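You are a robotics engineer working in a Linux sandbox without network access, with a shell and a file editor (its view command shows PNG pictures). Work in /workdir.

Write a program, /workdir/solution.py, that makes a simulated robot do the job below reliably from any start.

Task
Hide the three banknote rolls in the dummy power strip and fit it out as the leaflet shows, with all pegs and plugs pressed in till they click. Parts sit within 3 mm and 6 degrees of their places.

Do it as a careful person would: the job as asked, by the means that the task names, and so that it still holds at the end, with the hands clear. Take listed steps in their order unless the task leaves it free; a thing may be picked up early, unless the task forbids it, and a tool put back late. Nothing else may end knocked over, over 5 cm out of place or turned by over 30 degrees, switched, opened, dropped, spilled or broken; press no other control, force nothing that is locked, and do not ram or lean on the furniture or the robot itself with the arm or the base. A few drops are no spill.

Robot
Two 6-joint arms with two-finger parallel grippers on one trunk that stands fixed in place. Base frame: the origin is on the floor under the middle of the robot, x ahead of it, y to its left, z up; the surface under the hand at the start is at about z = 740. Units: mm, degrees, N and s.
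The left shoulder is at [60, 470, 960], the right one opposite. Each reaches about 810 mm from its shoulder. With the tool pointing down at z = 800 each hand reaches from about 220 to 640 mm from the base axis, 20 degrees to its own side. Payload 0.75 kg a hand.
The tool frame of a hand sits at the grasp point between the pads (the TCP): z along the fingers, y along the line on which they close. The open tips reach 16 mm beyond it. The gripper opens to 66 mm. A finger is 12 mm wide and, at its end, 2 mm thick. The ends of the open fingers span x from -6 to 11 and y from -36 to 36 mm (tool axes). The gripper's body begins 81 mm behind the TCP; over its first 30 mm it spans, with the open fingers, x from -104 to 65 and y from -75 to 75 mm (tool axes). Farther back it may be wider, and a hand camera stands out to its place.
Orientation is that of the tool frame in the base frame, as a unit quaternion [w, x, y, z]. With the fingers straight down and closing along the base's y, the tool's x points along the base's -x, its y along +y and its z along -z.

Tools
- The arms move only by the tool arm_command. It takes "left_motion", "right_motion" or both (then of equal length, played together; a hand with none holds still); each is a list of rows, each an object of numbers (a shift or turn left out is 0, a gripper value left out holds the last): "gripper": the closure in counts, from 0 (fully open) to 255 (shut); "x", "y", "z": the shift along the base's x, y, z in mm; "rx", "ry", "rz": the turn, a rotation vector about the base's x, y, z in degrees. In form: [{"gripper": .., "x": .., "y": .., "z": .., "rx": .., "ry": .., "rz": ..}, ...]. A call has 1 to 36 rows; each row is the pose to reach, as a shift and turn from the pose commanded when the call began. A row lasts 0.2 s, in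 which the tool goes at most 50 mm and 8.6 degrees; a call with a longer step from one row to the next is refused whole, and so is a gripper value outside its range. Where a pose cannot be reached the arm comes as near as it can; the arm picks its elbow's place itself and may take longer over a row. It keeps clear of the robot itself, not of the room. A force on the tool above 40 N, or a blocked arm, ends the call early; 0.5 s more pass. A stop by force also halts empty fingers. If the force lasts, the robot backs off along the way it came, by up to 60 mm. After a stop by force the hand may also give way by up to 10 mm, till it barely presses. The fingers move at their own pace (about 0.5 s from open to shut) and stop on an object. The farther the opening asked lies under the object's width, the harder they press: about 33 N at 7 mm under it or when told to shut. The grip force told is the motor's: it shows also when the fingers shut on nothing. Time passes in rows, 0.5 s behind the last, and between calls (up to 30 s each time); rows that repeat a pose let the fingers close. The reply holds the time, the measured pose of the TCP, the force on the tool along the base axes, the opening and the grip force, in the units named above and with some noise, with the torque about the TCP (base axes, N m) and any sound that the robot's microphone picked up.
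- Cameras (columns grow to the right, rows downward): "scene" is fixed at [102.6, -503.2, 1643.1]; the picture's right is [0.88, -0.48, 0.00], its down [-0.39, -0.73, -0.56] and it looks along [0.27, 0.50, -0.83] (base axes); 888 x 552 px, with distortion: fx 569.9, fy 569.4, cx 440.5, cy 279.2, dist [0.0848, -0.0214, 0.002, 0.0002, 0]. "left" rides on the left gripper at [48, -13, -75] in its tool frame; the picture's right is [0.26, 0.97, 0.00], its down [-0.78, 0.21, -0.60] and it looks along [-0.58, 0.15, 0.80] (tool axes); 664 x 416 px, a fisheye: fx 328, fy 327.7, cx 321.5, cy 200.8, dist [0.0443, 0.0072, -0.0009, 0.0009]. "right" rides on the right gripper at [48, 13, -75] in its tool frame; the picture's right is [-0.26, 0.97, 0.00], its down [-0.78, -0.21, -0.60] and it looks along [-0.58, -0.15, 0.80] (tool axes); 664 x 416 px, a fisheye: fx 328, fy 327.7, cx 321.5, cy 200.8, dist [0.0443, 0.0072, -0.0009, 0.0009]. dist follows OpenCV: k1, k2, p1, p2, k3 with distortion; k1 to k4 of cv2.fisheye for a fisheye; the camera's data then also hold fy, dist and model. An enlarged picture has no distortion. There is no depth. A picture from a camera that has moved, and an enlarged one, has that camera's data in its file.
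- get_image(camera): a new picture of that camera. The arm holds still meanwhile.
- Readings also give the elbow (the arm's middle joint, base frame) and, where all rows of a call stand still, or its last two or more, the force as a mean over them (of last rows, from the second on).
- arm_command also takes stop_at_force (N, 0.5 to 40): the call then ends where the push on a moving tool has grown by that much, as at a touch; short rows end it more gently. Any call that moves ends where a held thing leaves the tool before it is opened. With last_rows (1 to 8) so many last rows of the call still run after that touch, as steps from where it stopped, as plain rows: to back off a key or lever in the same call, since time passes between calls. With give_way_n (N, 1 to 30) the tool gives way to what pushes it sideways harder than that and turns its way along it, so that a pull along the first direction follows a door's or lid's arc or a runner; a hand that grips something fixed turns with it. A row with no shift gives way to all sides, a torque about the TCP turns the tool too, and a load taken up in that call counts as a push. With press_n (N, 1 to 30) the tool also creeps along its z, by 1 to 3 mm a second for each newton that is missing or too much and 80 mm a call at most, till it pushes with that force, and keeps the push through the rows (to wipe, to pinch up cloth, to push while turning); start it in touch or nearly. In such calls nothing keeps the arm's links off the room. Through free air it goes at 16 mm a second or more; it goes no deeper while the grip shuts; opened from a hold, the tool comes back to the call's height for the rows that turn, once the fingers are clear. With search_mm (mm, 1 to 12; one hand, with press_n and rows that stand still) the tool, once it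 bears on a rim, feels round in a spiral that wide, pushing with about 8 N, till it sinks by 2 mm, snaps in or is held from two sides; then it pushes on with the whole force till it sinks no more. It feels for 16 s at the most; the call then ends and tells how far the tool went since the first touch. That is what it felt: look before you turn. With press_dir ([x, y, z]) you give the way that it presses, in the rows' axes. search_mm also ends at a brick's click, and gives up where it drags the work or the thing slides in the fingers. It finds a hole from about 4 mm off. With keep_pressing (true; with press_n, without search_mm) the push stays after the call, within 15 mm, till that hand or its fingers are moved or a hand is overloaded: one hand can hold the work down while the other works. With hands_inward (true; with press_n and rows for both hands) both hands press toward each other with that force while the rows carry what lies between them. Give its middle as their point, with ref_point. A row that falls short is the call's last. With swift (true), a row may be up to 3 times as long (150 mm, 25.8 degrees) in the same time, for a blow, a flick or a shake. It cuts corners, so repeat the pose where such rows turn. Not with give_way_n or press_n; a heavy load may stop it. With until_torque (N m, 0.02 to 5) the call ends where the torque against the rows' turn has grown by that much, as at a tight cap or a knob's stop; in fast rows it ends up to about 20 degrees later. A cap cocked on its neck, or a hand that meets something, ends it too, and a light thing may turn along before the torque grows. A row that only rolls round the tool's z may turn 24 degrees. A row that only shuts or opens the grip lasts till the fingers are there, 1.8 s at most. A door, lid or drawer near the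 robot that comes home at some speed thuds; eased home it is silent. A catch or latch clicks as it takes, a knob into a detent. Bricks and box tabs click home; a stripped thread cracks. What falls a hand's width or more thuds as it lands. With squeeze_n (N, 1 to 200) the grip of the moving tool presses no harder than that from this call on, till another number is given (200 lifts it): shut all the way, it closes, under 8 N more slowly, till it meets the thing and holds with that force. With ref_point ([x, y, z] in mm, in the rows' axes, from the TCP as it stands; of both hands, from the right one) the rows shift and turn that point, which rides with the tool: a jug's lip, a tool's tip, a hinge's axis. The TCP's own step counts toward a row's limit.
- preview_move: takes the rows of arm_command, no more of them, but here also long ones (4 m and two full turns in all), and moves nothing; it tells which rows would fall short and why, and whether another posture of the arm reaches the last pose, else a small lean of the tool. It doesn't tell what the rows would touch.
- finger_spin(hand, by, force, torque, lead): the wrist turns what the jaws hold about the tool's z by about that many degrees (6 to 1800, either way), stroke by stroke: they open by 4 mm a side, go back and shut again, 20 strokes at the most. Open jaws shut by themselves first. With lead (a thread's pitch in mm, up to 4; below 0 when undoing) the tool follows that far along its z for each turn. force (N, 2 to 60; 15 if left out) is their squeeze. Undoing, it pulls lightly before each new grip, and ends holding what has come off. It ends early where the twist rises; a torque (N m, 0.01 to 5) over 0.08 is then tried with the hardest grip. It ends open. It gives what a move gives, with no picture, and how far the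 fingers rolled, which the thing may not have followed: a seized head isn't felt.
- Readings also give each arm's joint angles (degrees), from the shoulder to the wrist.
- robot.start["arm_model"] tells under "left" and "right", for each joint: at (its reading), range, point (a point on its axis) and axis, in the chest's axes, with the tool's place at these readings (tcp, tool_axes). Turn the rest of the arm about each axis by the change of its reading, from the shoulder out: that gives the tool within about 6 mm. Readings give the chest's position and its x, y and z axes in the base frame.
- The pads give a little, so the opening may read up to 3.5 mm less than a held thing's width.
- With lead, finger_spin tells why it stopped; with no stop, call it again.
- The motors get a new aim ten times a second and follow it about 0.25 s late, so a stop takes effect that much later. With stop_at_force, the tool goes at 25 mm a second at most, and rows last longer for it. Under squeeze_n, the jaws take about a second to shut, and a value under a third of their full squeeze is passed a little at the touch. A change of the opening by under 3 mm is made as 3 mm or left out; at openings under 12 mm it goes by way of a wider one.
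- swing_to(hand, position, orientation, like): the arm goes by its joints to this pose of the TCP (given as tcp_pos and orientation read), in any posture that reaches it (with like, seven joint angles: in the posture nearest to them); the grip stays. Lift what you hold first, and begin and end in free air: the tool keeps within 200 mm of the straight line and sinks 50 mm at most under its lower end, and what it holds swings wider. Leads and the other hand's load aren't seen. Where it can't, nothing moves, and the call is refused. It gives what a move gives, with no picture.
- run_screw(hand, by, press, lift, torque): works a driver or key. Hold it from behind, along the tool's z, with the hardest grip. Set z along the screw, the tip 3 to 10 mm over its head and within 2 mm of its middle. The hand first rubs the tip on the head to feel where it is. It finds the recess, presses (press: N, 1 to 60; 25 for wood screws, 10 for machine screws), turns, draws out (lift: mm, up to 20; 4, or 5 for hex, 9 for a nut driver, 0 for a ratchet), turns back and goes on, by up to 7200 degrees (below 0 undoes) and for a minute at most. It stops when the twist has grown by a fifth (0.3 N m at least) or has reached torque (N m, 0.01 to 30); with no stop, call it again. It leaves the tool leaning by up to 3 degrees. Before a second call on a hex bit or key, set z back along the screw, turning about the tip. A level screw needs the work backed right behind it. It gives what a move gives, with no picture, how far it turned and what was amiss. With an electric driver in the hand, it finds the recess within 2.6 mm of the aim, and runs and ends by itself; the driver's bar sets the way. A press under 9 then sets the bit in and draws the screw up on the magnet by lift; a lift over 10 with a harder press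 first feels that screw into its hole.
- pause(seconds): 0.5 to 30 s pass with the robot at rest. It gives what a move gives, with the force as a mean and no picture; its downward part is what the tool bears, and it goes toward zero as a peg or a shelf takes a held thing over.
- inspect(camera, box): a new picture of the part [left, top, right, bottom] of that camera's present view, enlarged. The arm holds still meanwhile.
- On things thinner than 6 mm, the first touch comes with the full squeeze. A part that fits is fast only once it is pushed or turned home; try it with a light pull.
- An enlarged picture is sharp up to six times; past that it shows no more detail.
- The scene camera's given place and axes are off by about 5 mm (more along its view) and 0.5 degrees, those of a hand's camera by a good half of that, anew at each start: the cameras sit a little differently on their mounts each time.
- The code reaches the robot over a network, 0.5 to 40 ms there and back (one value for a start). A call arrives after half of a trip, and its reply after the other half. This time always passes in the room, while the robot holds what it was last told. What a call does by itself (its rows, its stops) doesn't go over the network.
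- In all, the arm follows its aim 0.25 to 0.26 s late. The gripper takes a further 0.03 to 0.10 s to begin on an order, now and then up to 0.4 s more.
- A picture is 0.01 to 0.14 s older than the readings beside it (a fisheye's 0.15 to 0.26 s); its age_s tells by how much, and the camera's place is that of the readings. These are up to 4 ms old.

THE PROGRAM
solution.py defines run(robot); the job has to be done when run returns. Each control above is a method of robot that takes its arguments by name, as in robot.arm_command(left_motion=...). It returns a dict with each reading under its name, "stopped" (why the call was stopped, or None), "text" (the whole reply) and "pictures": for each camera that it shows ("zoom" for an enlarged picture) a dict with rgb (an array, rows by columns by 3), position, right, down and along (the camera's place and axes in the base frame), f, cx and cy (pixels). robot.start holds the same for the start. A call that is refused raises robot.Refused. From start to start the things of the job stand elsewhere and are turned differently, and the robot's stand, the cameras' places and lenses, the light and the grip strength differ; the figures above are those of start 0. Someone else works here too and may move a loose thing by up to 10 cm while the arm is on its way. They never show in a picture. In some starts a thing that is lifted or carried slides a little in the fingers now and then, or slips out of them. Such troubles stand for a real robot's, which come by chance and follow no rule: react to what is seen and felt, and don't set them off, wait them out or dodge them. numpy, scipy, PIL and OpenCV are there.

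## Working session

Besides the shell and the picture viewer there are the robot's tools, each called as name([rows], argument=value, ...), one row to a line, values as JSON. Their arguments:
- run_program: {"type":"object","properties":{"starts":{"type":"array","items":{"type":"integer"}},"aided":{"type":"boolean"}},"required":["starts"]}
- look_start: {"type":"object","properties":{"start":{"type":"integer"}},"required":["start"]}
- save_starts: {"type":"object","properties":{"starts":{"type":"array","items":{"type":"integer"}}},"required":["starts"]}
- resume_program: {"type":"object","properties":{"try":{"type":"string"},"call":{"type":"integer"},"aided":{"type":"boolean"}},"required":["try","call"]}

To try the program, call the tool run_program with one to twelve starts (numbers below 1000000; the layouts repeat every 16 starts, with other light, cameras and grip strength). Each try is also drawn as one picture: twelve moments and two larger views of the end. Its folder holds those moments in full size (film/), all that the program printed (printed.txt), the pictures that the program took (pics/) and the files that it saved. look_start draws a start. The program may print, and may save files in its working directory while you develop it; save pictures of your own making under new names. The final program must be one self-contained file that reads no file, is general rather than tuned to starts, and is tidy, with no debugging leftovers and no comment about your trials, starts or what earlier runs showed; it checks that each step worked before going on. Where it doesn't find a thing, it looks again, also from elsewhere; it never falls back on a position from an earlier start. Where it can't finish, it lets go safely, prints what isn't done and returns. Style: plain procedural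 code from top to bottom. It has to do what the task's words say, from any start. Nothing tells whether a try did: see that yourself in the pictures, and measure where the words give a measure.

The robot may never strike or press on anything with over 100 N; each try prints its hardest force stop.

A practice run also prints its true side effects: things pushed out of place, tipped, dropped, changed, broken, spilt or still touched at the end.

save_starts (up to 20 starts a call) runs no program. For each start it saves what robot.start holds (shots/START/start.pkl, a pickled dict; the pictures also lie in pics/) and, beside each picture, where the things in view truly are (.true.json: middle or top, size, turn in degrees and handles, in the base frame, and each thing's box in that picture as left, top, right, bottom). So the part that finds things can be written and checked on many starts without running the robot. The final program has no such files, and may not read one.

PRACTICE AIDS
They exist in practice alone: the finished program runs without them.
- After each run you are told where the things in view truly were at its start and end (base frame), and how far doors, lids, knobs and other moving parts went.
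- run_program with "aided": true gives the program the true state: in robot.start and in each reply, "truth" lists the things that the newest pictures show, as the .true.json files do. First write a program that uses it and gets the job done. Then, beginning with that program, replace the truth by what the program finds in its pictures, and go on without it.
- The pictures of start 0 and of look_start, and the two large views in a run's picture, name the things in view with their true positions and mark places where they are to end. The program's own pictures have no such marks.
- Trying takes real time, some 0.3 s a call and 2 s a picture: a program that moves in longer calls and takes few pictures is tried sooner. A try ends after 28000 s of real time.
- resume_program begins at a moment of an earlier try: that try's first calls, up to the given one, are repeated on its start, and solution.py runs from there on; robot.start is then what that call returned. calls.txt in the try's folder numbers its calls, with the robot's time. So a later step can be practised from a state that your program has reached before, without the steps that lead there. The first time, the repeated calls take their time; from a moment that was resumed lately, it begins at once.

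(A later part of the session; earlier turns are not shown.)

```bash
cd /workdir && ls && wc -l src/* && cat dev/mk.sh && cat src/a_geometry.py src/b_parts.py
```

```text
__pycache__
dev
old
pics
runs
shots
solution.py
src
start0
   200 src/a_geometry.py
   247 src/b_parts.py
   217 src/c_vision.py
    85 src/d_kinematics.py
   253 src/e_arms.py
   149 src/f_look.py
   142 src/g_space.py
   307 src/h_find.py
   176 src/i_plan.py
   304 src/j_handle.py
   197 src/k_job.py
  2277 total
#!/bin/bash
cd /workdir; cat src/[a-y]_*.py dev/tap.py dev/${2:-e3}.py > solution.py; echo "LAST = '${1:-stick}'" >> solution.py; python -m py_compile solution.py
import itertools
import time

import cv2
import numpy as np
from scipy.spatial import ConvexHull
from scipy.spatial.transform import Rotation

# ---------------------------------------------------------------- frames
# Lengths are in mm and angles in degrees. A pose is a 4 x 4 matrix; a step is a shift and a rotation vector.

EX, EY, EZ = np.eye(3)
RANDOM = np.random.default_rng(1)


def frame(rot=np.eye(3), pos=(0, 0, 0)):
    pose = np.eye(4)
    pose[:3, :3] = rot
    pose[:3, 3] = pos
    return pose


def shift(*pos):
    return frame(pos=np.hstack(pos))


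def turn(axis, degrees):
    return frame(cv2.Rodrigues(np.radians(degrees) * np.asarray(axis, float))[0])


def inverse(pose):
    rot = pose[:3, :3].T
    return frame(rot, -rot @ pose[:3, 3])


def apply(pose, points):
    return np.asarray(points, float) @ pose[:3, :3].T + pose[:3, 3]


def length(vectors):
    return np.sqrt(np.sum(np.square(vectors), -1))


def unit(vectors):
    return vectors / np.maximum(length(vectors), 1e-9)[..., None]


def motion(pivot, step):
    """The rigid motion that turns about the pivot and then shifts."""
    return shift(pivot + step[:3]) @ turn(step[3:], 1) @ shift(-pivot)


def nudged(pose, step):
    return motion(pose[:3, 3], step) @ pose


def step_between(start, end):
    rot = Rotation.from_matrix(end[:3, :3] @ start[:3, :3].T)
    return np.r_[end[:3, 3] - start[:3, 3], rot.as_rotvec(degrees=True)]


def distance(a, b):
    """How far two poses are apart, in mm and in degrees."""
    return length(step_between(a, b).reshape(2, 3))


def spread(*sigmas):
    """A step's covariance from six standard deviations, or from one for its shift and one for its turn."""
    return np.diag(np.repeat(sigmas, 6 // len(sigmas)) ** 2.0)


# ---------------------------------------------------------------- shapes
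# A shape has convex solids, which hide and collide, and samples of its edges, of its turned outlines
# and of its coloured faces, which are compared with pictures. A body is a shape with a pose.

# Mean and spread of log(red / green), log(blue / green) and log(brightness), each less that of the board.
TINTS = {'board': (0, -0.01, -0.05, 0.03, 0.06, 0.35), 'wood': (0.05, -0.22, 0.15, 0.04, 0.09, 0.5),
         'grey': (-0.17, 0.15, 0.42, 0.03, 0.06, 0.28), 'white': (-0.13, 0.08, 0.7, 0.03, 0.08, 0.27),
         'black': (-0.15, 0.14, -0.5, 0.05, 0.07, 0.3), 'red': (0.8, -0.02, -0.15, 0.2, 0.1, 0.3),
         'yellow': (0.05, -0.95, 0.15, 0.07, 0.2, 0.3), 'green': (-0.74, -0.3, -0.1, 0.13, 0.08, 0.3),
         'blue': (-0.6, 0.61, 0, 0.08, 0.09, 0.25), 'note': (-0.39, 0.37, 0.35, 0.09, 0.09, 0.27),
         'pink': (0.22, 0.23, 0.38, 0.06, 0.07, 0.28), 'teal': (-0.82, 0.17, 0.12, 0.17, 0.07, 0.33),
         'purple': (0.18, 0.62, -0.12, 0.06, 0.15, 0.3)}
COLOURS = list(TINTS)


def new_shape():
    return {'corners': [], 'planes': [], 'edges': [], 'outlines': [], 'faces': []}


def finished(shape):
    sizes = {'corners': (24, 3), 'planes': (14, 4), 'edges': (14,), 'outlines': (7,), 'faces': (8,)}
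    return {key: np.array(shape[key], float).reshape((-1,) + size) for key, size in sizes.items()}


def fractions(span, pitch):
    count = max(1, int(span / pitch + 0.43))
    return (np.arange(count) + 0.5) / count


def grid(*axes):
    return np.array(list(itertools.product(*axes)), float)


def add_solid(shape, corners):
    planes = ConvexHull(corners).equations
    repeated = np.tril(planes[:, :3] @ planes[:, :3].T > 0.99999, -1).any(1)
    shape['corners'].append(np.resize(corners, (24, 3)))
    shape['planes'].append(np.resize(planes[~repeated], (14, 4)))


def add_block(shape, low, high):
    add_solid(shape, grid(*zip(low, high)))


def add_edge(shape, start, end, normal_a, normal_b, radius=0.0, pitch=2.5):
    """A straight edge between two faces, rounded with the radius."""
    start, end = np.array(start, float), np.array(end, float)
    span = length(end - start)
    for t in fractions(span, pitch):
        shape['edges'].append(np.r_[start + t * (end - start), (end - start) / span, normal_a, normal_b, radius, pitch])


def add_patch(shape, low, high, normal, colour, pitch=4.0):
    for point in grid(*[a + (b - a) * fractions(abs(b - a), pitch) for a, b in zip(low, high)]):
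        shape['faces'].append(np.r_[point, normal, COLOURS.index(colour), pitch ** 2])


def add_box_edges(shape, low, high, radius=0.0, pitch=2.5, without=None):
    """A box's edges; `without` is the z side (-1 or 1) whose edges do not show."""
    middle, half, axes = np.add(low, high) / 2, np.subtract(high, low) / 2 - radius, np.eye(3)
    for along, sign_a, sign_b in itertools.product(range(3), (-1, 1), (-1, 1)):
        a, b = sign_a * axes[(along + 1) % 3], sign_b * axes[(along + 2) % 3]
        if a[2] + b[2] != without:
            centre, reach = middle + (a + b) * half, axes[along] * half
            add_edge(shape, centre - reach, centre + reach, a, b, radius, pitch)


def add_box(shape, low, high, colour, radius=0.0, pitch=2.5, without=None):
    add_block(shape, np.add(low, 0.3 * radius), np.subtract(high, 0.3 * radius))
    add_box_edges(shape, low, high, radius, pitch, without)
    middle, half = np.add(low, high) / 2, np.subtract(high, low) / 2
    for normal in np.vstack([np.eye(3), -np.eye(3)]):
        if normal[2] != without:
            centre, reach = middle + normal * half, (1 - np.abs(normal)) * (half - radius / 2)
            add_patch(shape, centre - reach, centre + reach, normal, colour, 2 * pitch)


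def add_opening(shape, x, y, half_x, half_y, z, pitch=3.0):
    """The rim of a rectangular pocket in a level face."""
    for side in (-1, 1):
        add_edge(shape, (x + side * half_x, y - half_y, z), (x + side * half_x, y + half_y, z), EZ, -side * EX, 0, pitch)
        add_edge(shape, (x - half_x, y + side * half_y, z), (x + half_x, y + side * half_y, z), EZ, -side * EY, 0, pitch)


def add_ring(shape, x, y, z, radius, up=1, hole=False, pitch=2.0, rounding=0.0):
    """The level rim of a cylinder or of a hole."""
    for angle in 2 * np.pi * fractions(2 * np.pi * radius, pitch):
        radial = np.array([np.cos(angle), np.sin(angle), 0])
        shape['edges'].append(np.r_[np.array([x, y, z - up * rounding]) + (radius - rounding) * radial, np.cross(EZ, radial),
                                    up * EZ, up * EZ if hole else radial, rounding, pitch])


def add_turned(shape, x, y, profile, colour, pitch=2.0):
    """A surface of revolution about an upright axis, from (z, radius) pairs going upward."""
    for (z0, r0), (z1, r1) in zip(profile, profile[1:]):
        span = np.hypot(z1 - z0, r1 - r0)
        out, up = (z1 - z0) / span, (r0 - r1) / span
        add_solid(shape, np.array([(x + r * np.cos(a), y + r * np.sin(a), z)
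                                   for z, r in ((z0, r0), (z1, r1)) for a in np.arange(12) * np.pi / 6]))
        for t in fractions(span, pitch):
            shape['outlines'].append([x, y, z0 + t * (z1 - z0), r0 + t * (r1 - r0), out, up, pitch])
        for t in fractions(span, 2 * pitch):
            radius = r0 + t * (r1 - r0)
            angles = 2 * np.pi * fractions(max(2 * np.pi * radius, 16 * pitch), 2 * pitch)
            for c, s in zip(np.cos(angles), np.sin(angles)):
                shape['faces'].append([x + radius * c, y + radius * s, z0 + t * (z1 - z0), out * c, out * s, up,
                                       COLOURS.index(colour), 4 * np.pi * radius * pitch / len(angles)])


def solids_of(bodies):
    """The corners and the planes of all solids of the bodies."""
    return (np.concatenate([apply(pose, shape['corners']) for shape, pose in bodies]),
            np.concatenate([shape['planes'] @ inverse(pose) for shape, pose in bodies]))


def hidden(points, eye, bodies):
    """Which points have a solid between them and the eye."""
    corners, planes = solids_of(bodies)
    centres = corners.mean(1)
    radii = length(corners - centres[:, None]).max(1)
    ways = points - eye
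    along = unit(ways) @ (centres - eye).T
    i, j = np.nonzero((length(centres - eye) ** 2 - along ** 2 < radii ** 2) & (along - radii < length(ways)[:, None]))
    slopes = (planes[j, :, :3] @ ways[i, :, None])[..., 0] + 1e-9
    crossings = -(planes @ np.r_[eye, 1])[j] / slopes
    enter, leave = np.where(slopes < 0, crossings, 0).max(1), np.where(slopes > 0, crossings, 1).min(1)
    blocked = np.zeros(len(points), bool)
    blocked[i[np.maximum(enter, 0) < np.minimum(leave, 1)]] = True
    return blocked


# ---------------------------------------------------------------- the things of the job
# All places are given in the board's frame, which lies on the board's surface under the middle of the
# strip's base, with y along the strip toward its dark end.

PITCH = 54.0
PEG_HOLE = 148.1
BASE_TOP = 30.0
TABLE = -8.0
PLUG_HOLDERS = [(x, y) for x in (30, -65) for y in (-240, -325)]
PEG_HOLDERS = [(-170, -240), (-170, -300)]
STICK_HOLDER = (-170, -365, 13)
ROLL_HOLDERS = [(x, 245) for x in (40, -20, -80)]
ROLL_CRADLES = [(0, 82), (0, 0), (0, -82)]


def add_cradle(shape, x, y, floor, colour):
    for end in (-1, 1):
        for centre, half in (((0, 35), (5.7, 1.2)), ((-13.2, 21.6), (1.2, 1.2)), ((13.2, 21.6), (1.2, 1.2))):
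            middle = np.array([x + centre[0], y + end * centre[1]])
            add_box(shape, np.r_[middle - half, floor], np.r_[middle + half, floor + 11], colour, 0, 3, without=-1)


def board_shape():
    shape = new_shape()
    add_block(shape, (-234.5, -419.4, TABLE), (84.2, 419.4, 0))
    add_box_edges(shape, (-234.5, -419.4, TABLE), (84.2, 419.4, 0), 0, 6, without=-1)
    add_opening(shape, -75.1, 0, 154.2, 414.3, 0, 6)
    add_patch(shape, (-222, -407, 0), (72, 407, 0), EZ, 'board', 20)
    add_box_edges(shape, (-29, -162, 0), (29, 162, BASE_TOP), 0, 4, without=-1)
    add_opening(shape, 0, 0, 26.6, 134.2, BASE_TOP, 4)
    add_block(shape, (-29, -162, 0), (29, 162, 4))
    for side in (-1, 1):
        add_block(shape, (26.6 * side, -162, 0), (29 * side, 162, BASE_TOP))
        add_block(shape, (-29, 134.2 * side, 0), (29, 162 * side, BASE_TOP))
        add_ring(shape, 0, PEG_HOLE * side, BASE_TOP, 3.4, hole=True)
        add_edge(shape, (29 * side, -138, 0), (29 * side, 138, 0), side * EX, -EZ, 0, 4)
    for x, y in PLUG_HOLDERS:
        add_box(shape, (x - 13, y - 18, 0), (x + 13, y + 18, 20), 'wood', 0.4, 4)
        for side in (-1, 1):
            add_ring(shape, x, y + 9.5 * side, 20, 3, hole=True)
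    for x, y in PEG_HOLDERS:
        add_box(shape, (x - 11, y - 11, 0), (x + 11, y + 11, 35), 'wood', 0.4, 4)
        add_ring(shape, x, y, 35, 3.8, hole=True)
    for holder, cradle in zip(ROLL_HOLDERS, ROLL_CRADLES):
        add_cradle(shape, *holder, 0, 'wood')
        add_cradle(shape, *cradle, 4, 'white')
    x, y, z = STICK_HOLDER
    add_box(shape, (x - 9, y - 13, 0), (x + 9, y + 13, z), 'wood', 0.4, 4)
    return finished(shape)


def add_grid(shape, half, bottom, top, colour):
    """The rails, ribs and pierced ends round a row of five square openings."""
    borders = [-162] + [k * PITCH + side * half for k in range(-2, 3) for side in (-1, 1)] + [162]
    for y0, y1 in zip(borders[::2], borders[1::2]):
        add_block(shape, (-29, y0, bottom), (29, y1, top))
        add_patch(shape, (-24, y0 + 2, top), (24, y1 - 2, top), EZ, colour, 10)
    for k in range(-2, 3):
        add_opening(shape, 0, k * PITCH, half, half, top, 4)
    for side in (-1, 1):
        add_block(shape, (side * half, -162, bottom), (side * 29, 162, top))
        add_patch(shape, (side * half, -160, top), (side * 29, 160, top), EZ, colour, 10)
        add_ring(shape, 0, side * PEG_HOLE, top, 3.7, hole=True)


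def deck_shape():
    shape = new_shape()
    add_box_edges(shape, (-29, -162, 4.3), (29, 162, 16), 0, 4)
    add_block(shape, (-26, -133, 0), (26, 133, 5))
    add_block(shape, (-29, -162, 5), (29, 162, 9.6))
    add_grid(shape, 21.6, 9.6, 16, 'grey')
    return finished(shape)


def face_frame_shape():
    shape = new_shape()
    add_box_edges(shape, (-29, -162, 0), (29, 162, 12), 0, 4)
    add_grid(shape, 19.2, 0, 12, 'white')
    return finished(shape)


def insert_shape(colour):
    shape = new_shape()
    add_box(shape, (-21, -21, 0), (21, 21, 6), colour, 0.5)
    add_box(shape, (-18.5, -18.5, 6), (18.5, 18.5, 23.5), colour, 0.3, without=-1)
    if colour == 'black':
        add_box(shape, (-12, -8, 22.5), (12, 8, 28), 'red', 1, without=-1)
    else:
        for side in (-1, 1):
            add_ring(shape, 0, 9.5 * side, 23.5, 2.55, hole=True, pitch=0.8)
    return finished(shape)


def roll_shape():
    shape = new_shape()
    add_turned(shape, 0, 0, [(-32.3, 10), (-31.3, 11), (31.3, 11), (32.3, 10)], 'note')
    for side in (-1, 1):
        add_ring(shape, 0, 0, 32.2 * side, 10.4, side)
    return finished(shape)


def peg_shape():
    shape = new_shape()
    add_turned(shape, 0, 0, [(-34.6, 1), (-31.6, 2.9), (0, 2.9)], 'black', 1.5)
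    add_turned(shape, 0, 0, [(0, 8.9), (10, 8.9)], 'black', 1.5)
    add_ring(shape, 0, 0, -34.6, 1, -1, pitch=1)
    add_ring(shape, 0, 0, 0, 8.8, -1)
    add_ring(shape, 0, 0, 10, 8.8)
    add_patch(shape, (-6, -6, 10), (6, 6, 10), EZ, 'black')
    return finished(shape)


def plug_shape(name):
    shape = new_shape()
    for side in (-1, 1):
        add_turned(shape, 0, 9.5 * side, [(-19, 0.8), (-17, 2), (0, 2)], 'grey', 1.5)
        add_ring(shape, 0, 9.5 * side, -19, 0.8, -1, pitch=1)
    if name == 'charger':
        add_box(shape, (-13, -18, 0), (13, 18, 42), 'white', 0.7)
        add_opening(shape, 0, 0, 2.75, 6.4, 42, 1.5)
    elif name == 'adaptor':
        add_box(shape, (-16, -21, 0), (16, 21, 48), 'black', 3)
    elif name == 'repeller':
        add_box(shape, (-20, -20, 0), (20, 20, 30), 'teal', 4)
    else:
        dome = [(23 + 19 * np.sin(a), 19 * np.cos(a)) for a in np.radians(np.arange(0, 89, 11))]
        add_turned(shape, 0, 0, [(0, 20), (18, 20)], 'pink')
        add_turned(shape, 0, 0, [(18, 19)] + dome, 'white')
        add_ring(shape, 0, 0, 0, 20, -1)
        add_ring(shape, 0, 0, 18, 20)
        add_patch(shape, (-13, -13, 0), (13, 13, 0), -EZ, 'pink', 6)
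    return finished(shape)


def stick_shape():
    shape = new_shape()
    add_box(shape, (-2.25, -6, -11), (2.25, 6, 0), 'grey', 0, 1.5, without=1)
    add_box(shape, (-4.5, -8.5, 0), (4.5, 8.5, 22), 'purple', 1, 2)
    add_box(shape, (-4.5, -8.5, 22), (4.5, 8.5, 46), 'white', 2.5, 2)
    return finished(shape)


def leaflet_shape():
    shape = new_shape()
    add_block(shape, (0, -210, 0), (3, 210, 297))
    add_box_edges(shape, (0, -210, 0), (3, 210, 297), 0, 8)
    return finished(shape)


def block_shape(*blocks):
    shape = new_shape()
    for low, high in blocks:
        add_block(shape, low, high)
    return finished(shape)


def finger_shape(side):
    """A finger in the tool's frame, with its inner face at y = 0."""
    sections = [(16, -0.8, 9.4, 0, 2.5), (-10, -11, 15, 2, 16.5), (-40, -22, 23, 5, 27), (-66, -26, 26, 5, 28)]
    shape = new_shape()
    for pair in zip(sections, sections[1:]):
        add_solid(shape, np.vstack([grid((x0, x1), (side * y0, side * y1), [z]) for z, x0, x1, y0, y1 in pair]))
    return finished(shape)


def finger_lines(width):
    """The edges of the fingers that their own camera sees as outlines."""
    shape = new_shape()
    for side in (-1, 1):
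        for start, end, outward in (((8.3, 0, 16), (0.4, 0, 16), (0, -1, 0)), ((9.7, 3.3, 14), (14.7, 12.6, -10), (1, 1, 0)),
                                    ((-1.3, 0.2, 14), (-16.8, 4.5, -29), (0, -1, 0))):
            start, end = (np.add(point, (0, width / 2, 0)) * (1, side, 1) for point in (start, end))
            sight = unit(start - (48, 0, -75))
            normal = unit(np.cross(end - start, sight))
            normal *= np.sign(normal @ np.multiply(outward, (1, side, 1)))
            add_edge(shape, start, end, unit(normal - sight), unit(normal + sight), 0, 1.5)
    return finished(shape)


BOARD = (board_shape(), frame())
LEAFLET = leaflet_shape()
STAND = block_shape(((-240, -595, 790), (174, 595, 835)), ((-260, -70, 835), (-110, 70, 1600)))
WALL = block_shape(((-800, 630, TABLE), (500, 700, 900)))
BASE = block_shape(((-31, -164, 0), (31, 164, BASE_TOP + 1)))
PINCH = np.array([4.3, 0, 12])
FINGERS = {side: finger_shape(side) for side in (-1, 1)}
PALM = block_shape(((-38, -75, -104), (31, 75, -66)), ((-114, -36, -133), (-30, 36, -93)),
                   ((-30, -30, -225), (30, 30, -104)))
LENS = block_shape(((31, -25, -112), (67, 25, -69)))
LINK = block_shape(((-30, -32, -40), (330, 32, 40)))


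def new_part(name, shape, colours, rests, sites, folds, seat, under, depth, drop=0.0, clicks=False, homes=()):
    """Rests are (tilt, roll) pairs, sites are (height, line of the jaws, width, extra depth) and folds count its symmetry.

    The seat is its final pose, in the frame of the part under it or else in the board's. It goes in by the depth
    and may be let go of from as high as the drop. Homes are poses in which it is worth looking for first.
    """
    faces = shape['faces']
    middle = np.average(faces[:, :3], 0, faces[:, 7]) * EZ
    points = np.vstack([shape['corners'].reshape(-1, 3), faces[:, :3]])
    rests = [turn(EY, tilt) @ turn(EZ, roll) @ shift(-middle) for tilt, roll in rests]
    return {'name': name, 'shape': shape, 'colours': [COLOURS.index(colour) for colour in colours], 'middle': middle,
            'points': points[ConvexHull(points).vertices], 'radius': length(points - middle).max(),
            'rests': [shift(0, 0, -apply(rest, points)[:, 2].min()) @ rest for rest in rests], 'sites': sites,
            'twins': np.array([turn(EZ, 360 * k / folds) for k in range(folds)]), 'seat': seat, 'under': under,
            'depth': depth, 'drop': drop, 'clicks': clicks, 'homes': list(homes),
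            'pose': None, 'last': None, 'doubt': None, 'seated': False, 'pressed': 0, 'clicked': False, 'setbacks': 0}


def box_sites(heights, across_x, across_y, tall=None):
    """Sites across the sides at these heights, and from end to end where the height is given."""
    ends = [(tall / 2, EZ, tall, 0), (tall / 2, -EZ, tall, 0)] if tall else []
    return [(z, line, width, 0) for z in heights for line, width in ((EX, across_x), (EY, across_y))] + ends


def new_parts():
    parts, lying = [], [(90, 0), (90, 90)]
    for k, (cradle, holder) in enumerate(zip(ROLL_CRADLES, ROLL_HOLDERS)):
        parts.append(new_part('roll %d' % (k + 1), roll_shape(), ['note'], [(90, 0), (0, 0)],
                              [(z, EY, 22, 0) for z in (0, 10, -10, 20, -20)], 36, shift(cradle, 15) @ turn(EX, 90), None, 11, 18,
                              homes=[shift(holder, 11) @ turn(EX, 90)]))
    parts.append(new_part('deck', deck_shape(), ['grey'], [(0, 0)], [], 2, shift(0, 0, BASE_TOP - 4.3), None, 4.3,
                          homes=[shift(-93, 0, 0)]))
    for k, colour in enumerate(('black', 'red', 'yellow', 'green', 'blue')):
        parts.append(new_part(colour + ' socket' if k else 'switch', insert_shape(colour), [colour] + ['red'] * (k == 0),
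                              [(0, 0), (180, 0), (98, 0), (98, 90)], box_sites([17, 20], 37, 37) + box_sites([4], 42, 42, 23.5), 2,
                              shift(0, (2 - k) * PITCH, 9.6), 'deck', 6.4, 2))
    parts.append(new_part('frame', face_frame_shape(), ['white'], [(0, 0)], [], 2, shift(0, 0, 16), 'deck', 17.1,
                          homes=[shift(-185, 0, 0)]))
    for side, name in ((1, 'left peg'), (-1, 'right peg')):
        parts.append(new_part(name, peg_shape(), ['black'], [(90, 0), (78, 0), (180, 0)],
                              [(5.5, EY, 17.8, 0), (5.5, EY, 17.8, 2.5), (-10, EY, 5.8, 3.2), (-22, EY, 5.8, 3.2), (-22, EY, 5.8, 1)], 36, shift(0, side * PEG_HOLE, 12), 'frame', 34.6, 12,
                              True, [shift(holder, 35) for holder in PEG_HOLDERS]))
    round_sites = [(z, turn(EZ, heading)[:3, 0], width, 0) for z, width in ((10, 40), (23, 38)) for heading in range(0, 180, 15)]
    for name, colour, rests, sites, socket in (
            ('charger', 'white', lying + [(180, 0)], box_sites([12, 23, 33], 26, 36, 42), 'red'),
            ('adaptor', 'black', lying + [(180, 0)], box_sites([14, 27, 38], 32, 42, 48), 'yellow'),
            ('night light', 'pink', [(93, roll) for roll in range(0, 180, 30)] + [(45, 0), (61, 90)], round_sites, 'green'),
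            ('repeller', 'teal', lying + [(180, 0), (45, 0), (61, 90)], box_sites([12, 20], 40, 40, 30), 'blue')):
        parts.append(new_part(name, plug_shape(name), [colour], rests, sites, 2, shift(0, 0, 23.5), socket + ' socket', 19, 5,
                              True, [shift(holder, 20) for holder in PLUG_HOLDERS]))
    parts.append(new_part('stick', stick_shape(), ['purple'], lying, box_sites([10, 18, 27, 36], 9, 17), 2, shift(0, 0, 42),
                          'charger', 11, 2, True, [shift(STICK_HOLDER)]))
    return {part['name']: part for part in parts}
```

```bash
cd /workdir && cat src/d_kinematics.py src/e_arms.py
```

```text
# ---------------------------------------------------------------- arm kinematics

HANDS = ('left', 'right')
SIDE = {'left': 1, 'right': -1}
ARM = {}
DOWNWARD = frame(np.diag([-1.0, 1, -1]))


def learn_links(hand, reading):
    model = reading['arm_model'][hand]
    points, angles = np.array(model['point']), model['at']
    upper = points[3] - points[1]
    ARM[hand] = {'shoulder': points[1] + np.round(reading['chest position']),
                 'upper': length(upper), 'fore': length(points[5] - points[3]),
                 'tool': length(model['tcp'] - points[5]),
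                 'crook': np.degrees(np.arctan2(np.hypot(*upper[:2]), upper[2])) - angles[1]}


def spin(axis, degrees):
    """Rotation matrices about a coordinate axis (0, 1 or 2) for an array of angles."""
    c, s = np.cos(np.radians(degrees)), np.sin(np.radians(degrees))
    i, j = (axis + 1) % 3, (axis + 2) % 3
    rot = np.zeros(np.shape(degrees) + (3, 3))
    rot[..., axis, axis], rot[..., i, i], rot[..., j, j], rot[..., j, i], rot[..., i, j] = 1, c, c, s, -s
    return rot


def chain(hand, q):
    """Tool pose, joint axes and a point on each axis, for the joint angles q."""
    arm, side = ARM[hand], SIDE[hand]
    waist = spin(2, -side * q[0])
    elbow = arm['shoulder'] + arm['upper'] * (waist @ spin(1, q[1] + arm['crook']))[:, 2]
    fore = waist @ spin(1, q[1] + q[2] - 90)
    wrist = elbow + arm['fore'] * fore[:, 0]
    rolled = fore @ spin(0, -side * q[3])
    tool = rolled @ spin(1, q[4]) @ spin(0, -side * q[5]) @ spin(1, 90)
    axes = [-side * EZ, waist[:, 1], waist[:, 1], -side * fore[:, 0], rolled[:, 1], -side * tool[:, 2]]
    points = [arm['shoulder'], arm['shoulder'], elbow, wrist, wrist, wrist]
    return frame(tool, wrist + arm['tool'] * tool[:, 2]), np.array(axes), np.array(points)


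def forward(hand, q):
    return chain(hand, q)[0]


def jacobian(hand, q, point=None):
    """Shift (mm) of the point and turn (degrees) of the tool per degree of each joint."""
    pose, axes, points = chain(hand, q)
    lever = (pose[:3, 3] if point is None else point) - points
    return np.vstack([np.radians(np.cross(axes, lever)).T, axes.T])


def backward(hand, poses):
    """Joint angles (elbow up, wrist bent downward) for an array of tool poses, and the reach to spare."""
    arm, side = ARM[hand], SIDE[hand]
    wrist = poses[..., :3, 3] - arm['tool'] * poses[..., :3, 2] - arm['shoulder']
    level, span = np.hypot(wrist[..., 0], wrist[..., 1]), length(wrist)
    a, b = arm['upper'], arm['fore']
    bend = np.degrees(np.arccos(np.clip((span ** 2 - a * a - b * b) / (2 * a * b), -1, 1)))
    lift = np.degrees(np.arccos(np.clip((span ** 2 + a * a - b * b) / (2 * a * span), -1, 1)))
    azimuth = np.degrees(np.arctan2(wrist[..., 1], wrist[..., 0]))
    shoulder = np.degrees(np.arctan2(level, wrist[..., 2])) - lift - arm['crook']
    elbow = bend + arm['crook']
    fore = spin(2, azimuth) @ spin(1, shoulder + elbow - 90)
    rest = np.swapaxes(fore, -1, -2) @ poses[..., :3, :3] @ spin(1, -90)
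    pitch = np.degrees(np.arccos(np.clip(rest[..., 0, 0], -1, 1)))
    roll_a = np.degrees(np.arctan2(rest[..., 1, 0], -rest[..., 2, 0]))
    roll_b = np.degrees(np.arctan2(rest[..., 0, 1], rest[..., 0, 2]))
    return np.stack([-side * azimuth, shoulder, elbow, -side * roll_a, pitch, -side * roll_b], -1), a + b - span


def read_pose(hand, reading):
    w, x, y, z = reading[hand + '_orientation']
    return frame(Rotation.from_quat([x, y, z, w]).as_matrix(), reading[hand + '_tcp_pos'])


def read_joints(hand, reading):
    """The joint readings, sharpened with the finer reading of the tool's place."""
    q = np.delete(reading[hand + '_joint angles'], 2)
    weights = np.array([0.5, 0.5, 0.5, 1, 1, 1])
    slope = jacobian(hand, q) * weights[:, None]
    miss = step_between(forward(hand, q), read_pose(hand, reading)) * weights
    return q + np.linalg.solve(slope.T @ slope + np.eye(6), slope.T @ miss)


# ---------------------------------------------------------------- where the hands truly are
# The readings err by the stand's place, by joint offsets, by the joints' flex under gravity and by a small
# local rest. A Kalman filter learns these errors from every picture of a hand's camera.

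ROBOT = {}
PLACE, OFFSETS, FLEX, LOCAL = (slice(k, k + 6) for k in range(0, 24, 6))
ERROR_MEANS = np.r_[np.zeros(12), 0, -0.3, 0.5, 1.7, 1.7, 0, np.zeros(6)]
ERROR_SIGMAS = np.r_[8, 7, 7, 0.3, 0.3, 0.5, 0.9, 0.9, 0.8, 2.3, 1.4, 2.5, 0, 0.7, 0.7, 0.8, 1, 0, 0.9, 0.9, 0.9, 0.25, 0.25, 0.25]


def levers(hand, q):
    """The lever of the hand's weight about each joint, as a share of a link's length."""
    pose, axes, points = chain(hand, q)
    return -np.cross(axes, apply(pose, (0, 0, -110)) - points)[:, 2] / 300


def stand_pose(hand):
    return motion(np.zeros(3), ARM[hand]['error'][PLACE]) @ ROBOT['stand']


def bent(hand, q):
    error = ARM[hand]['error']
    return q + error[OFFSETS] + error[FLEX] * levers(hand, q)


def tool_pose(hand, q=None):
    """The true pose of the tool in the board's frame, for the joint readings q or else the present ones."""
    q = ARM[hand]['joints'] if q is None else q
    return nudged(stand_pose(hand) @ forward(hand, bent(hand, q)), ARM[hand]['error'][LOCAL])


def joints_for(hand, pose):
    true = backward(hand, inverse(stand_pose(hand)) @ nudged(pose, -ARM[hand]['error'][LOCAL]))[0]
    q = true
    for _ in range(3):
        q = q + true - bent(hand, q)
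    return q


def carried(lever):
    """How a step about one point reads about another point, which lies the lever away from it."""
    return np.block([[np.eye(3), np.radians(np.cross(np.eye(3), lever)).T], [np.zeros((3, 3)), np.eye(3)]])


def error_slopes(hand, point):
    """The tool's step about the point per unit of each error."""
    q = ARM[hand]['joints']
    joints = jacobian(hand, bent(hand, q), apply(inverse(stand_pose(hand)), point))
    return np.hstack([carried(point), joints, joints * levers(hand, q), carried(point - tool_pose(hand)[:3, 3])])


def add_doubt(hand, which, mm, degrees):
    ARM[hand]['doubt'][which, which] += spread(mm, degrees)


def take_readings(reply):
    ROBOT['clock'] = reply['clock']
    for hand in HANDS:
        arm, q = ARM[hand], read_joints(hand, reply)
        keep = np.ones(24)
        keep[LOCAL] = np.exp(-length(q - arm['joints']) / 40)
        arm['error'] = arm['error'] * keep
        arm['doubt'] = arm['doubt'] * np.outer(keep, keep) + np.diag((1 - keep ** 2) * ERROR_SIGMAS ** 2)
        arm['joints'], arm['width'] = q, reply[hand + '_grip_width']
        arm['wrench'] = np.r_[reply.get(hand + '_mean force', reply[hand + '_ft_force']), 1000 * np.array(reply[hand + '_moment'])]


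def learn_arms(start):
    for hand in HANDS:
        learn_links(hand, start)
        q = read_joints(hand, start)
        ARM[hand].update(joints=q, aim=q + sag(hand, q), error=ERROR_MEANS, doubt=np.diag(ERROR_SIGMAS ** 2), load=None,
                         camera=inverse(forward(hand, q)) @ new_view(start['pictures'][hand])['pose'],
                         width=start[hand + '_grip_width'])


def gripper_bodies(pose, width):
    return [(PALM, pose)] + [(FINGERS[side], pose @ shift(0, side * width / 2, 0)) for side in (-1, 1)]


def link_bodies(hand, q):
    _, axes, points = chain(hand, bent(hand, q))
    bodies = [(LENS, tool_pose(hand, q))]
    for start, end in ((points[1], points[2]), (points[2], points[3])):
        along = unit(end - start)
        bodies.append((LINK, stand_pose(hand) @ frame(np.c_[along, axes[1], np.cross(along, axes[1])], start)))
    return bodies


def robot_bodies(camera):
    """What of the robot can stand in the way of that camera."""
    bodies = [(STAND, ROBOT['stand'])]
    for hand in HANDS:
        bodies += gripper_bodies(tool_pose(hand), ARM[hand]['width'])[camera == hand:]
        bodies += link_bodies(hand, ARM[hand]['joints']) if camera != hand else []
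    return bodies


# ---------------------------------------------------------------- moving the arms
# A joint stays put until its aim leads it by more than its friction, so each aim is set that much ahead.

FRICTION = np.array([0.18, 0.17, 0.38, 0.15, 0.27, 0.21])
LOAD_FRICTION = np.array([0, 0.63, 0.13, 0, 0, 0])
CREEP = np.array([0.1, 0.02, 0.15, 0.04, 0.12, 0.1])
SAG = np.array([0, -0.75, -0.3, 0, 0, 0])
ROW_KEYS = ('x', 'y', 'z', 'rx', 'ry', 'rz')


class Setback(Exception):
    """A step did not work out, so the hands back off and it is taken up anew."""


def call(control, **arguments):
    """Use a control of the robot, take its readings and count the clicks that it heard."""
    try:
        reply = getattr(ROBOT['api'], control)(**arguments)
    except ROBOT['api'].Refused as refusal:
        raise Setback(str(refusal))
    heard = ' '.join(line for line in reply['text'].splitlines() if line.startswith('heard'))
    ROBOT['clicks'] += 'snap' in heard or 'click' in heard
    if control == 'arm_command':
        take_readings(reply)
    return reply


def sag(hand, q):
    return SAG * levers(hand, q)


def play(hand, q=None):
    """By how much each joint's aim may differ from it before it moves."""
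    return FRICTION + LOAD_FRICTION * np.abs(levers(hand, ARM[hand]['joints'] if q is None else q))


def lead(hand):
    """By how much each joint's aim is ahead of it."""
    arm = ARM[hand]
    return arm['aim'] - arm['joints'] - sag(hand, arm['joints'])


def idle_lead(hand):
    return lead(hand).clip(-play(hand), play(hand))


def learn_lead(hand, before, gain):
    """After a move in free air, the joints that turned are at the end of their play and the others within it."""
    turned = ARM[hand]['joints'] - before
    surely = np.clip((np.abs(turned) - CREEP * play(hand)) / 0.3, 0, 1)
    ARM[hand]['aim'] = ARM[hand]['aim'] + gain * (surely * np.sign(turned) * play(hand) * (1 - CREEP)
                                                  + (1 - surely) * idle_lead(hand) - lead(hand))


def closure(width):
    """The gripper's counts for an opening."""
    return int(round(np.interp(width, [0, 5.9, 18.9, 35, 50, 66], [255, 230, 180, 120, 60, 0])))


def command(poses, width=None, **options):
    """Send each hand its list of aims, given as poses in the robot's base frame. Returns why it stopped, or None."""
    for first in range(0, len(next(iter(poses.values()))), 36):
        for hand, path in poses.items():
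            start = forward(hand, ARM[hand]['aim'])
            rows = [dict(zip(ROW_KEYS, step_between(start, pose).round(3).tolist())) for pose in path[first:first + 36]]
            if width is not None:
                rows[0]['gripper'] = closure(width)
            options[hand + '_motion'] = rows
        stopped = call('arm_command', **options)['stopped']
        for hand, path in poses.items():
            ARM[hand]['aim'] = ARM[hand]['joints'] if stopped else backward(hand, path[first:first + 36][-1])[0]
        if stopped and 'left the tool' in stopped:
            raise Setback('it slipped out of the fingers')
        if stopped:
            return stopped
    return None


def follow(paths, width=None, pace=1.0):
    """Take each hand through its joint waypoints, in free air."""
    aims, before = {}, {}
    for hand, path in paths.items():
        q, ahead, aims[hand] = ARM[hand]['joints'], lead(hand).clip(-play(hand), play(hand)) / play(hand), [ARM[hand]['aim']]
        for goal in path:
            ahead = np.where(np.abs(goal - q) > 0.03, np.sign(goal - q), ahead)
            aims[hand] += [p + sag(hand, p) + ahead * play(hand, p) for p in np.linspace(q, goal, 2 + int(length(goal - q) / 8))]
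            q = goal
        before[hand] = np.where((q - ARM[hand]['joints']) * ahead > 1.5, ahead, 0)
    spans = {}
    for hand, path in aims.items():
        poses = [forward(hand, aim) for aim in path]
        spans[hand] = np.cumsum([0] + [1e-6 + max(*distance(a, b) / (40, 7), np.abs(p - q).max() / 7)
                                       for a, b, p, q in zip(poses, poses[1:], path, path[1:])])
    longest = max(span[-1] for span in spans.values()) / pace
    speeds = np.minimum(1, 0.2 * np.minimum(2 * np.arange(1, 4 + int(longest + 1)), np.arange(3 + int(longest + 1), 0, -1)))
    shares = np.r_[np.cumsum(speeds) / speeds.sum(), 1, 1]
    stopped = command({hand: [forward(hand, np.array([np.interp(share * spans[hand][-1], spans[hand], column)
                                                      for column in np.transpose(aims[hand])])) for share in shares]
                       for hand in paths}, width)
    if stopped:
        raise Setback(stopped)
    for hand in paths:
        learn_lead(hand, ARM[hand]['joints'] - before[hand], 1)


def straight(goals, **options):
    """Move each tool on a straight line to its goal."""
    steps = {hand: step_between(tool_pose(hand), goal) for hand, goal in goals.items()}
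    count = 1 + int(max(length(step) for step in steps.values()) / 15)
    follow({hand: [joints_for(hand, nudged(tool_pose(hand), step * k / count)) for k in range(1, count + 1)]
            for hand, step in steps.items()}, **options)


def nudge(goals, spots, free=True):
    """Bring a spot of each tool (in its own frame) to where it is at the goal, by a pure shift of the aim.

    Small turns of the aim are not followed well, so the shift is solved from how the joints take up their play.
    """
    poses, before = {}, {hand: ARM[hand]['joints'] for hand in goals}
    for hand, goal in goals.items():
        q, ahead, spot, slack = before[hand], lead(hand), apply(tool_pose(hand), spots[hand]), play(hand)
        wanted = apply(goal, spots[hand]) - spot
        slopes = jacobian(hand, bent(hand, q), apply(inverse(stand_pose(hand)), spot))[:3]
        turns = np.linalg.inv(jacobian(hand, ARM[hand]['aim']))[:, :3]
        wanted, offsets = wanted * min(1, 15 / (length(wanted) + 1e-6)), np.zeros((1, 3))
        for scatter in (4 + length(wanted) / 2) * 0.62 ** np.arange(12):
            offsets = np.vstack([offsets, offsets[RANDOM.integers(len(offsets), size=400)] + scatter * RANDOM.normal(size=(400, 3))])
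            after = ahead + offsets @ turns.T
            moves = after - (1 - CREEP) * after.clip(-slack, slack)
            costs = length((moves @ slopes.T - wanted) * (1, 1, 0.5)) ** 2 + 0.15 * length(moves * length(slopes.T)) + 0.002 * length(offsets) ** 2 / (1 + length(wanted))
            offsets = offsets[np.argsort(costs)[:10]]
        poses[hand] = [shift(offsets[0]) @ forward(hand, ARM[hand]['aim'])] * 4
    stopped = command(poses)
    for hand in goals if free and not stopped else ():
        learn_lead(hand, before[hand], 0.6)
    return not stopped


def misses(goals, spots):
    return np.array([apply(tool_pose(hand), spots[hand]) - apply(goal, spots[hand]) for hand, goal in goals.items()])


def settle(goals, spots, tolerance, tries=5):
    """Nudge the spots until each is within the tolerance of its goal; a miss in height counts less."""
    for _ in range(tries):
        off = [hand for hand, miss in zip(goals, misses(goals, spots)) if length(miss * (1, 1, 0.35)) > tolerance]
        if not off or not nudge({hand: goals[hand] for hand in off}, spots):
            break
    return length(misses(goals, spots) * (1, 1, 0.35)).max()


def set_width(hands, width, **options):
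    command({hand: [forward(hand, ARM[hand]['aim'])] * 4 for hand in hands}, width, **options)
```

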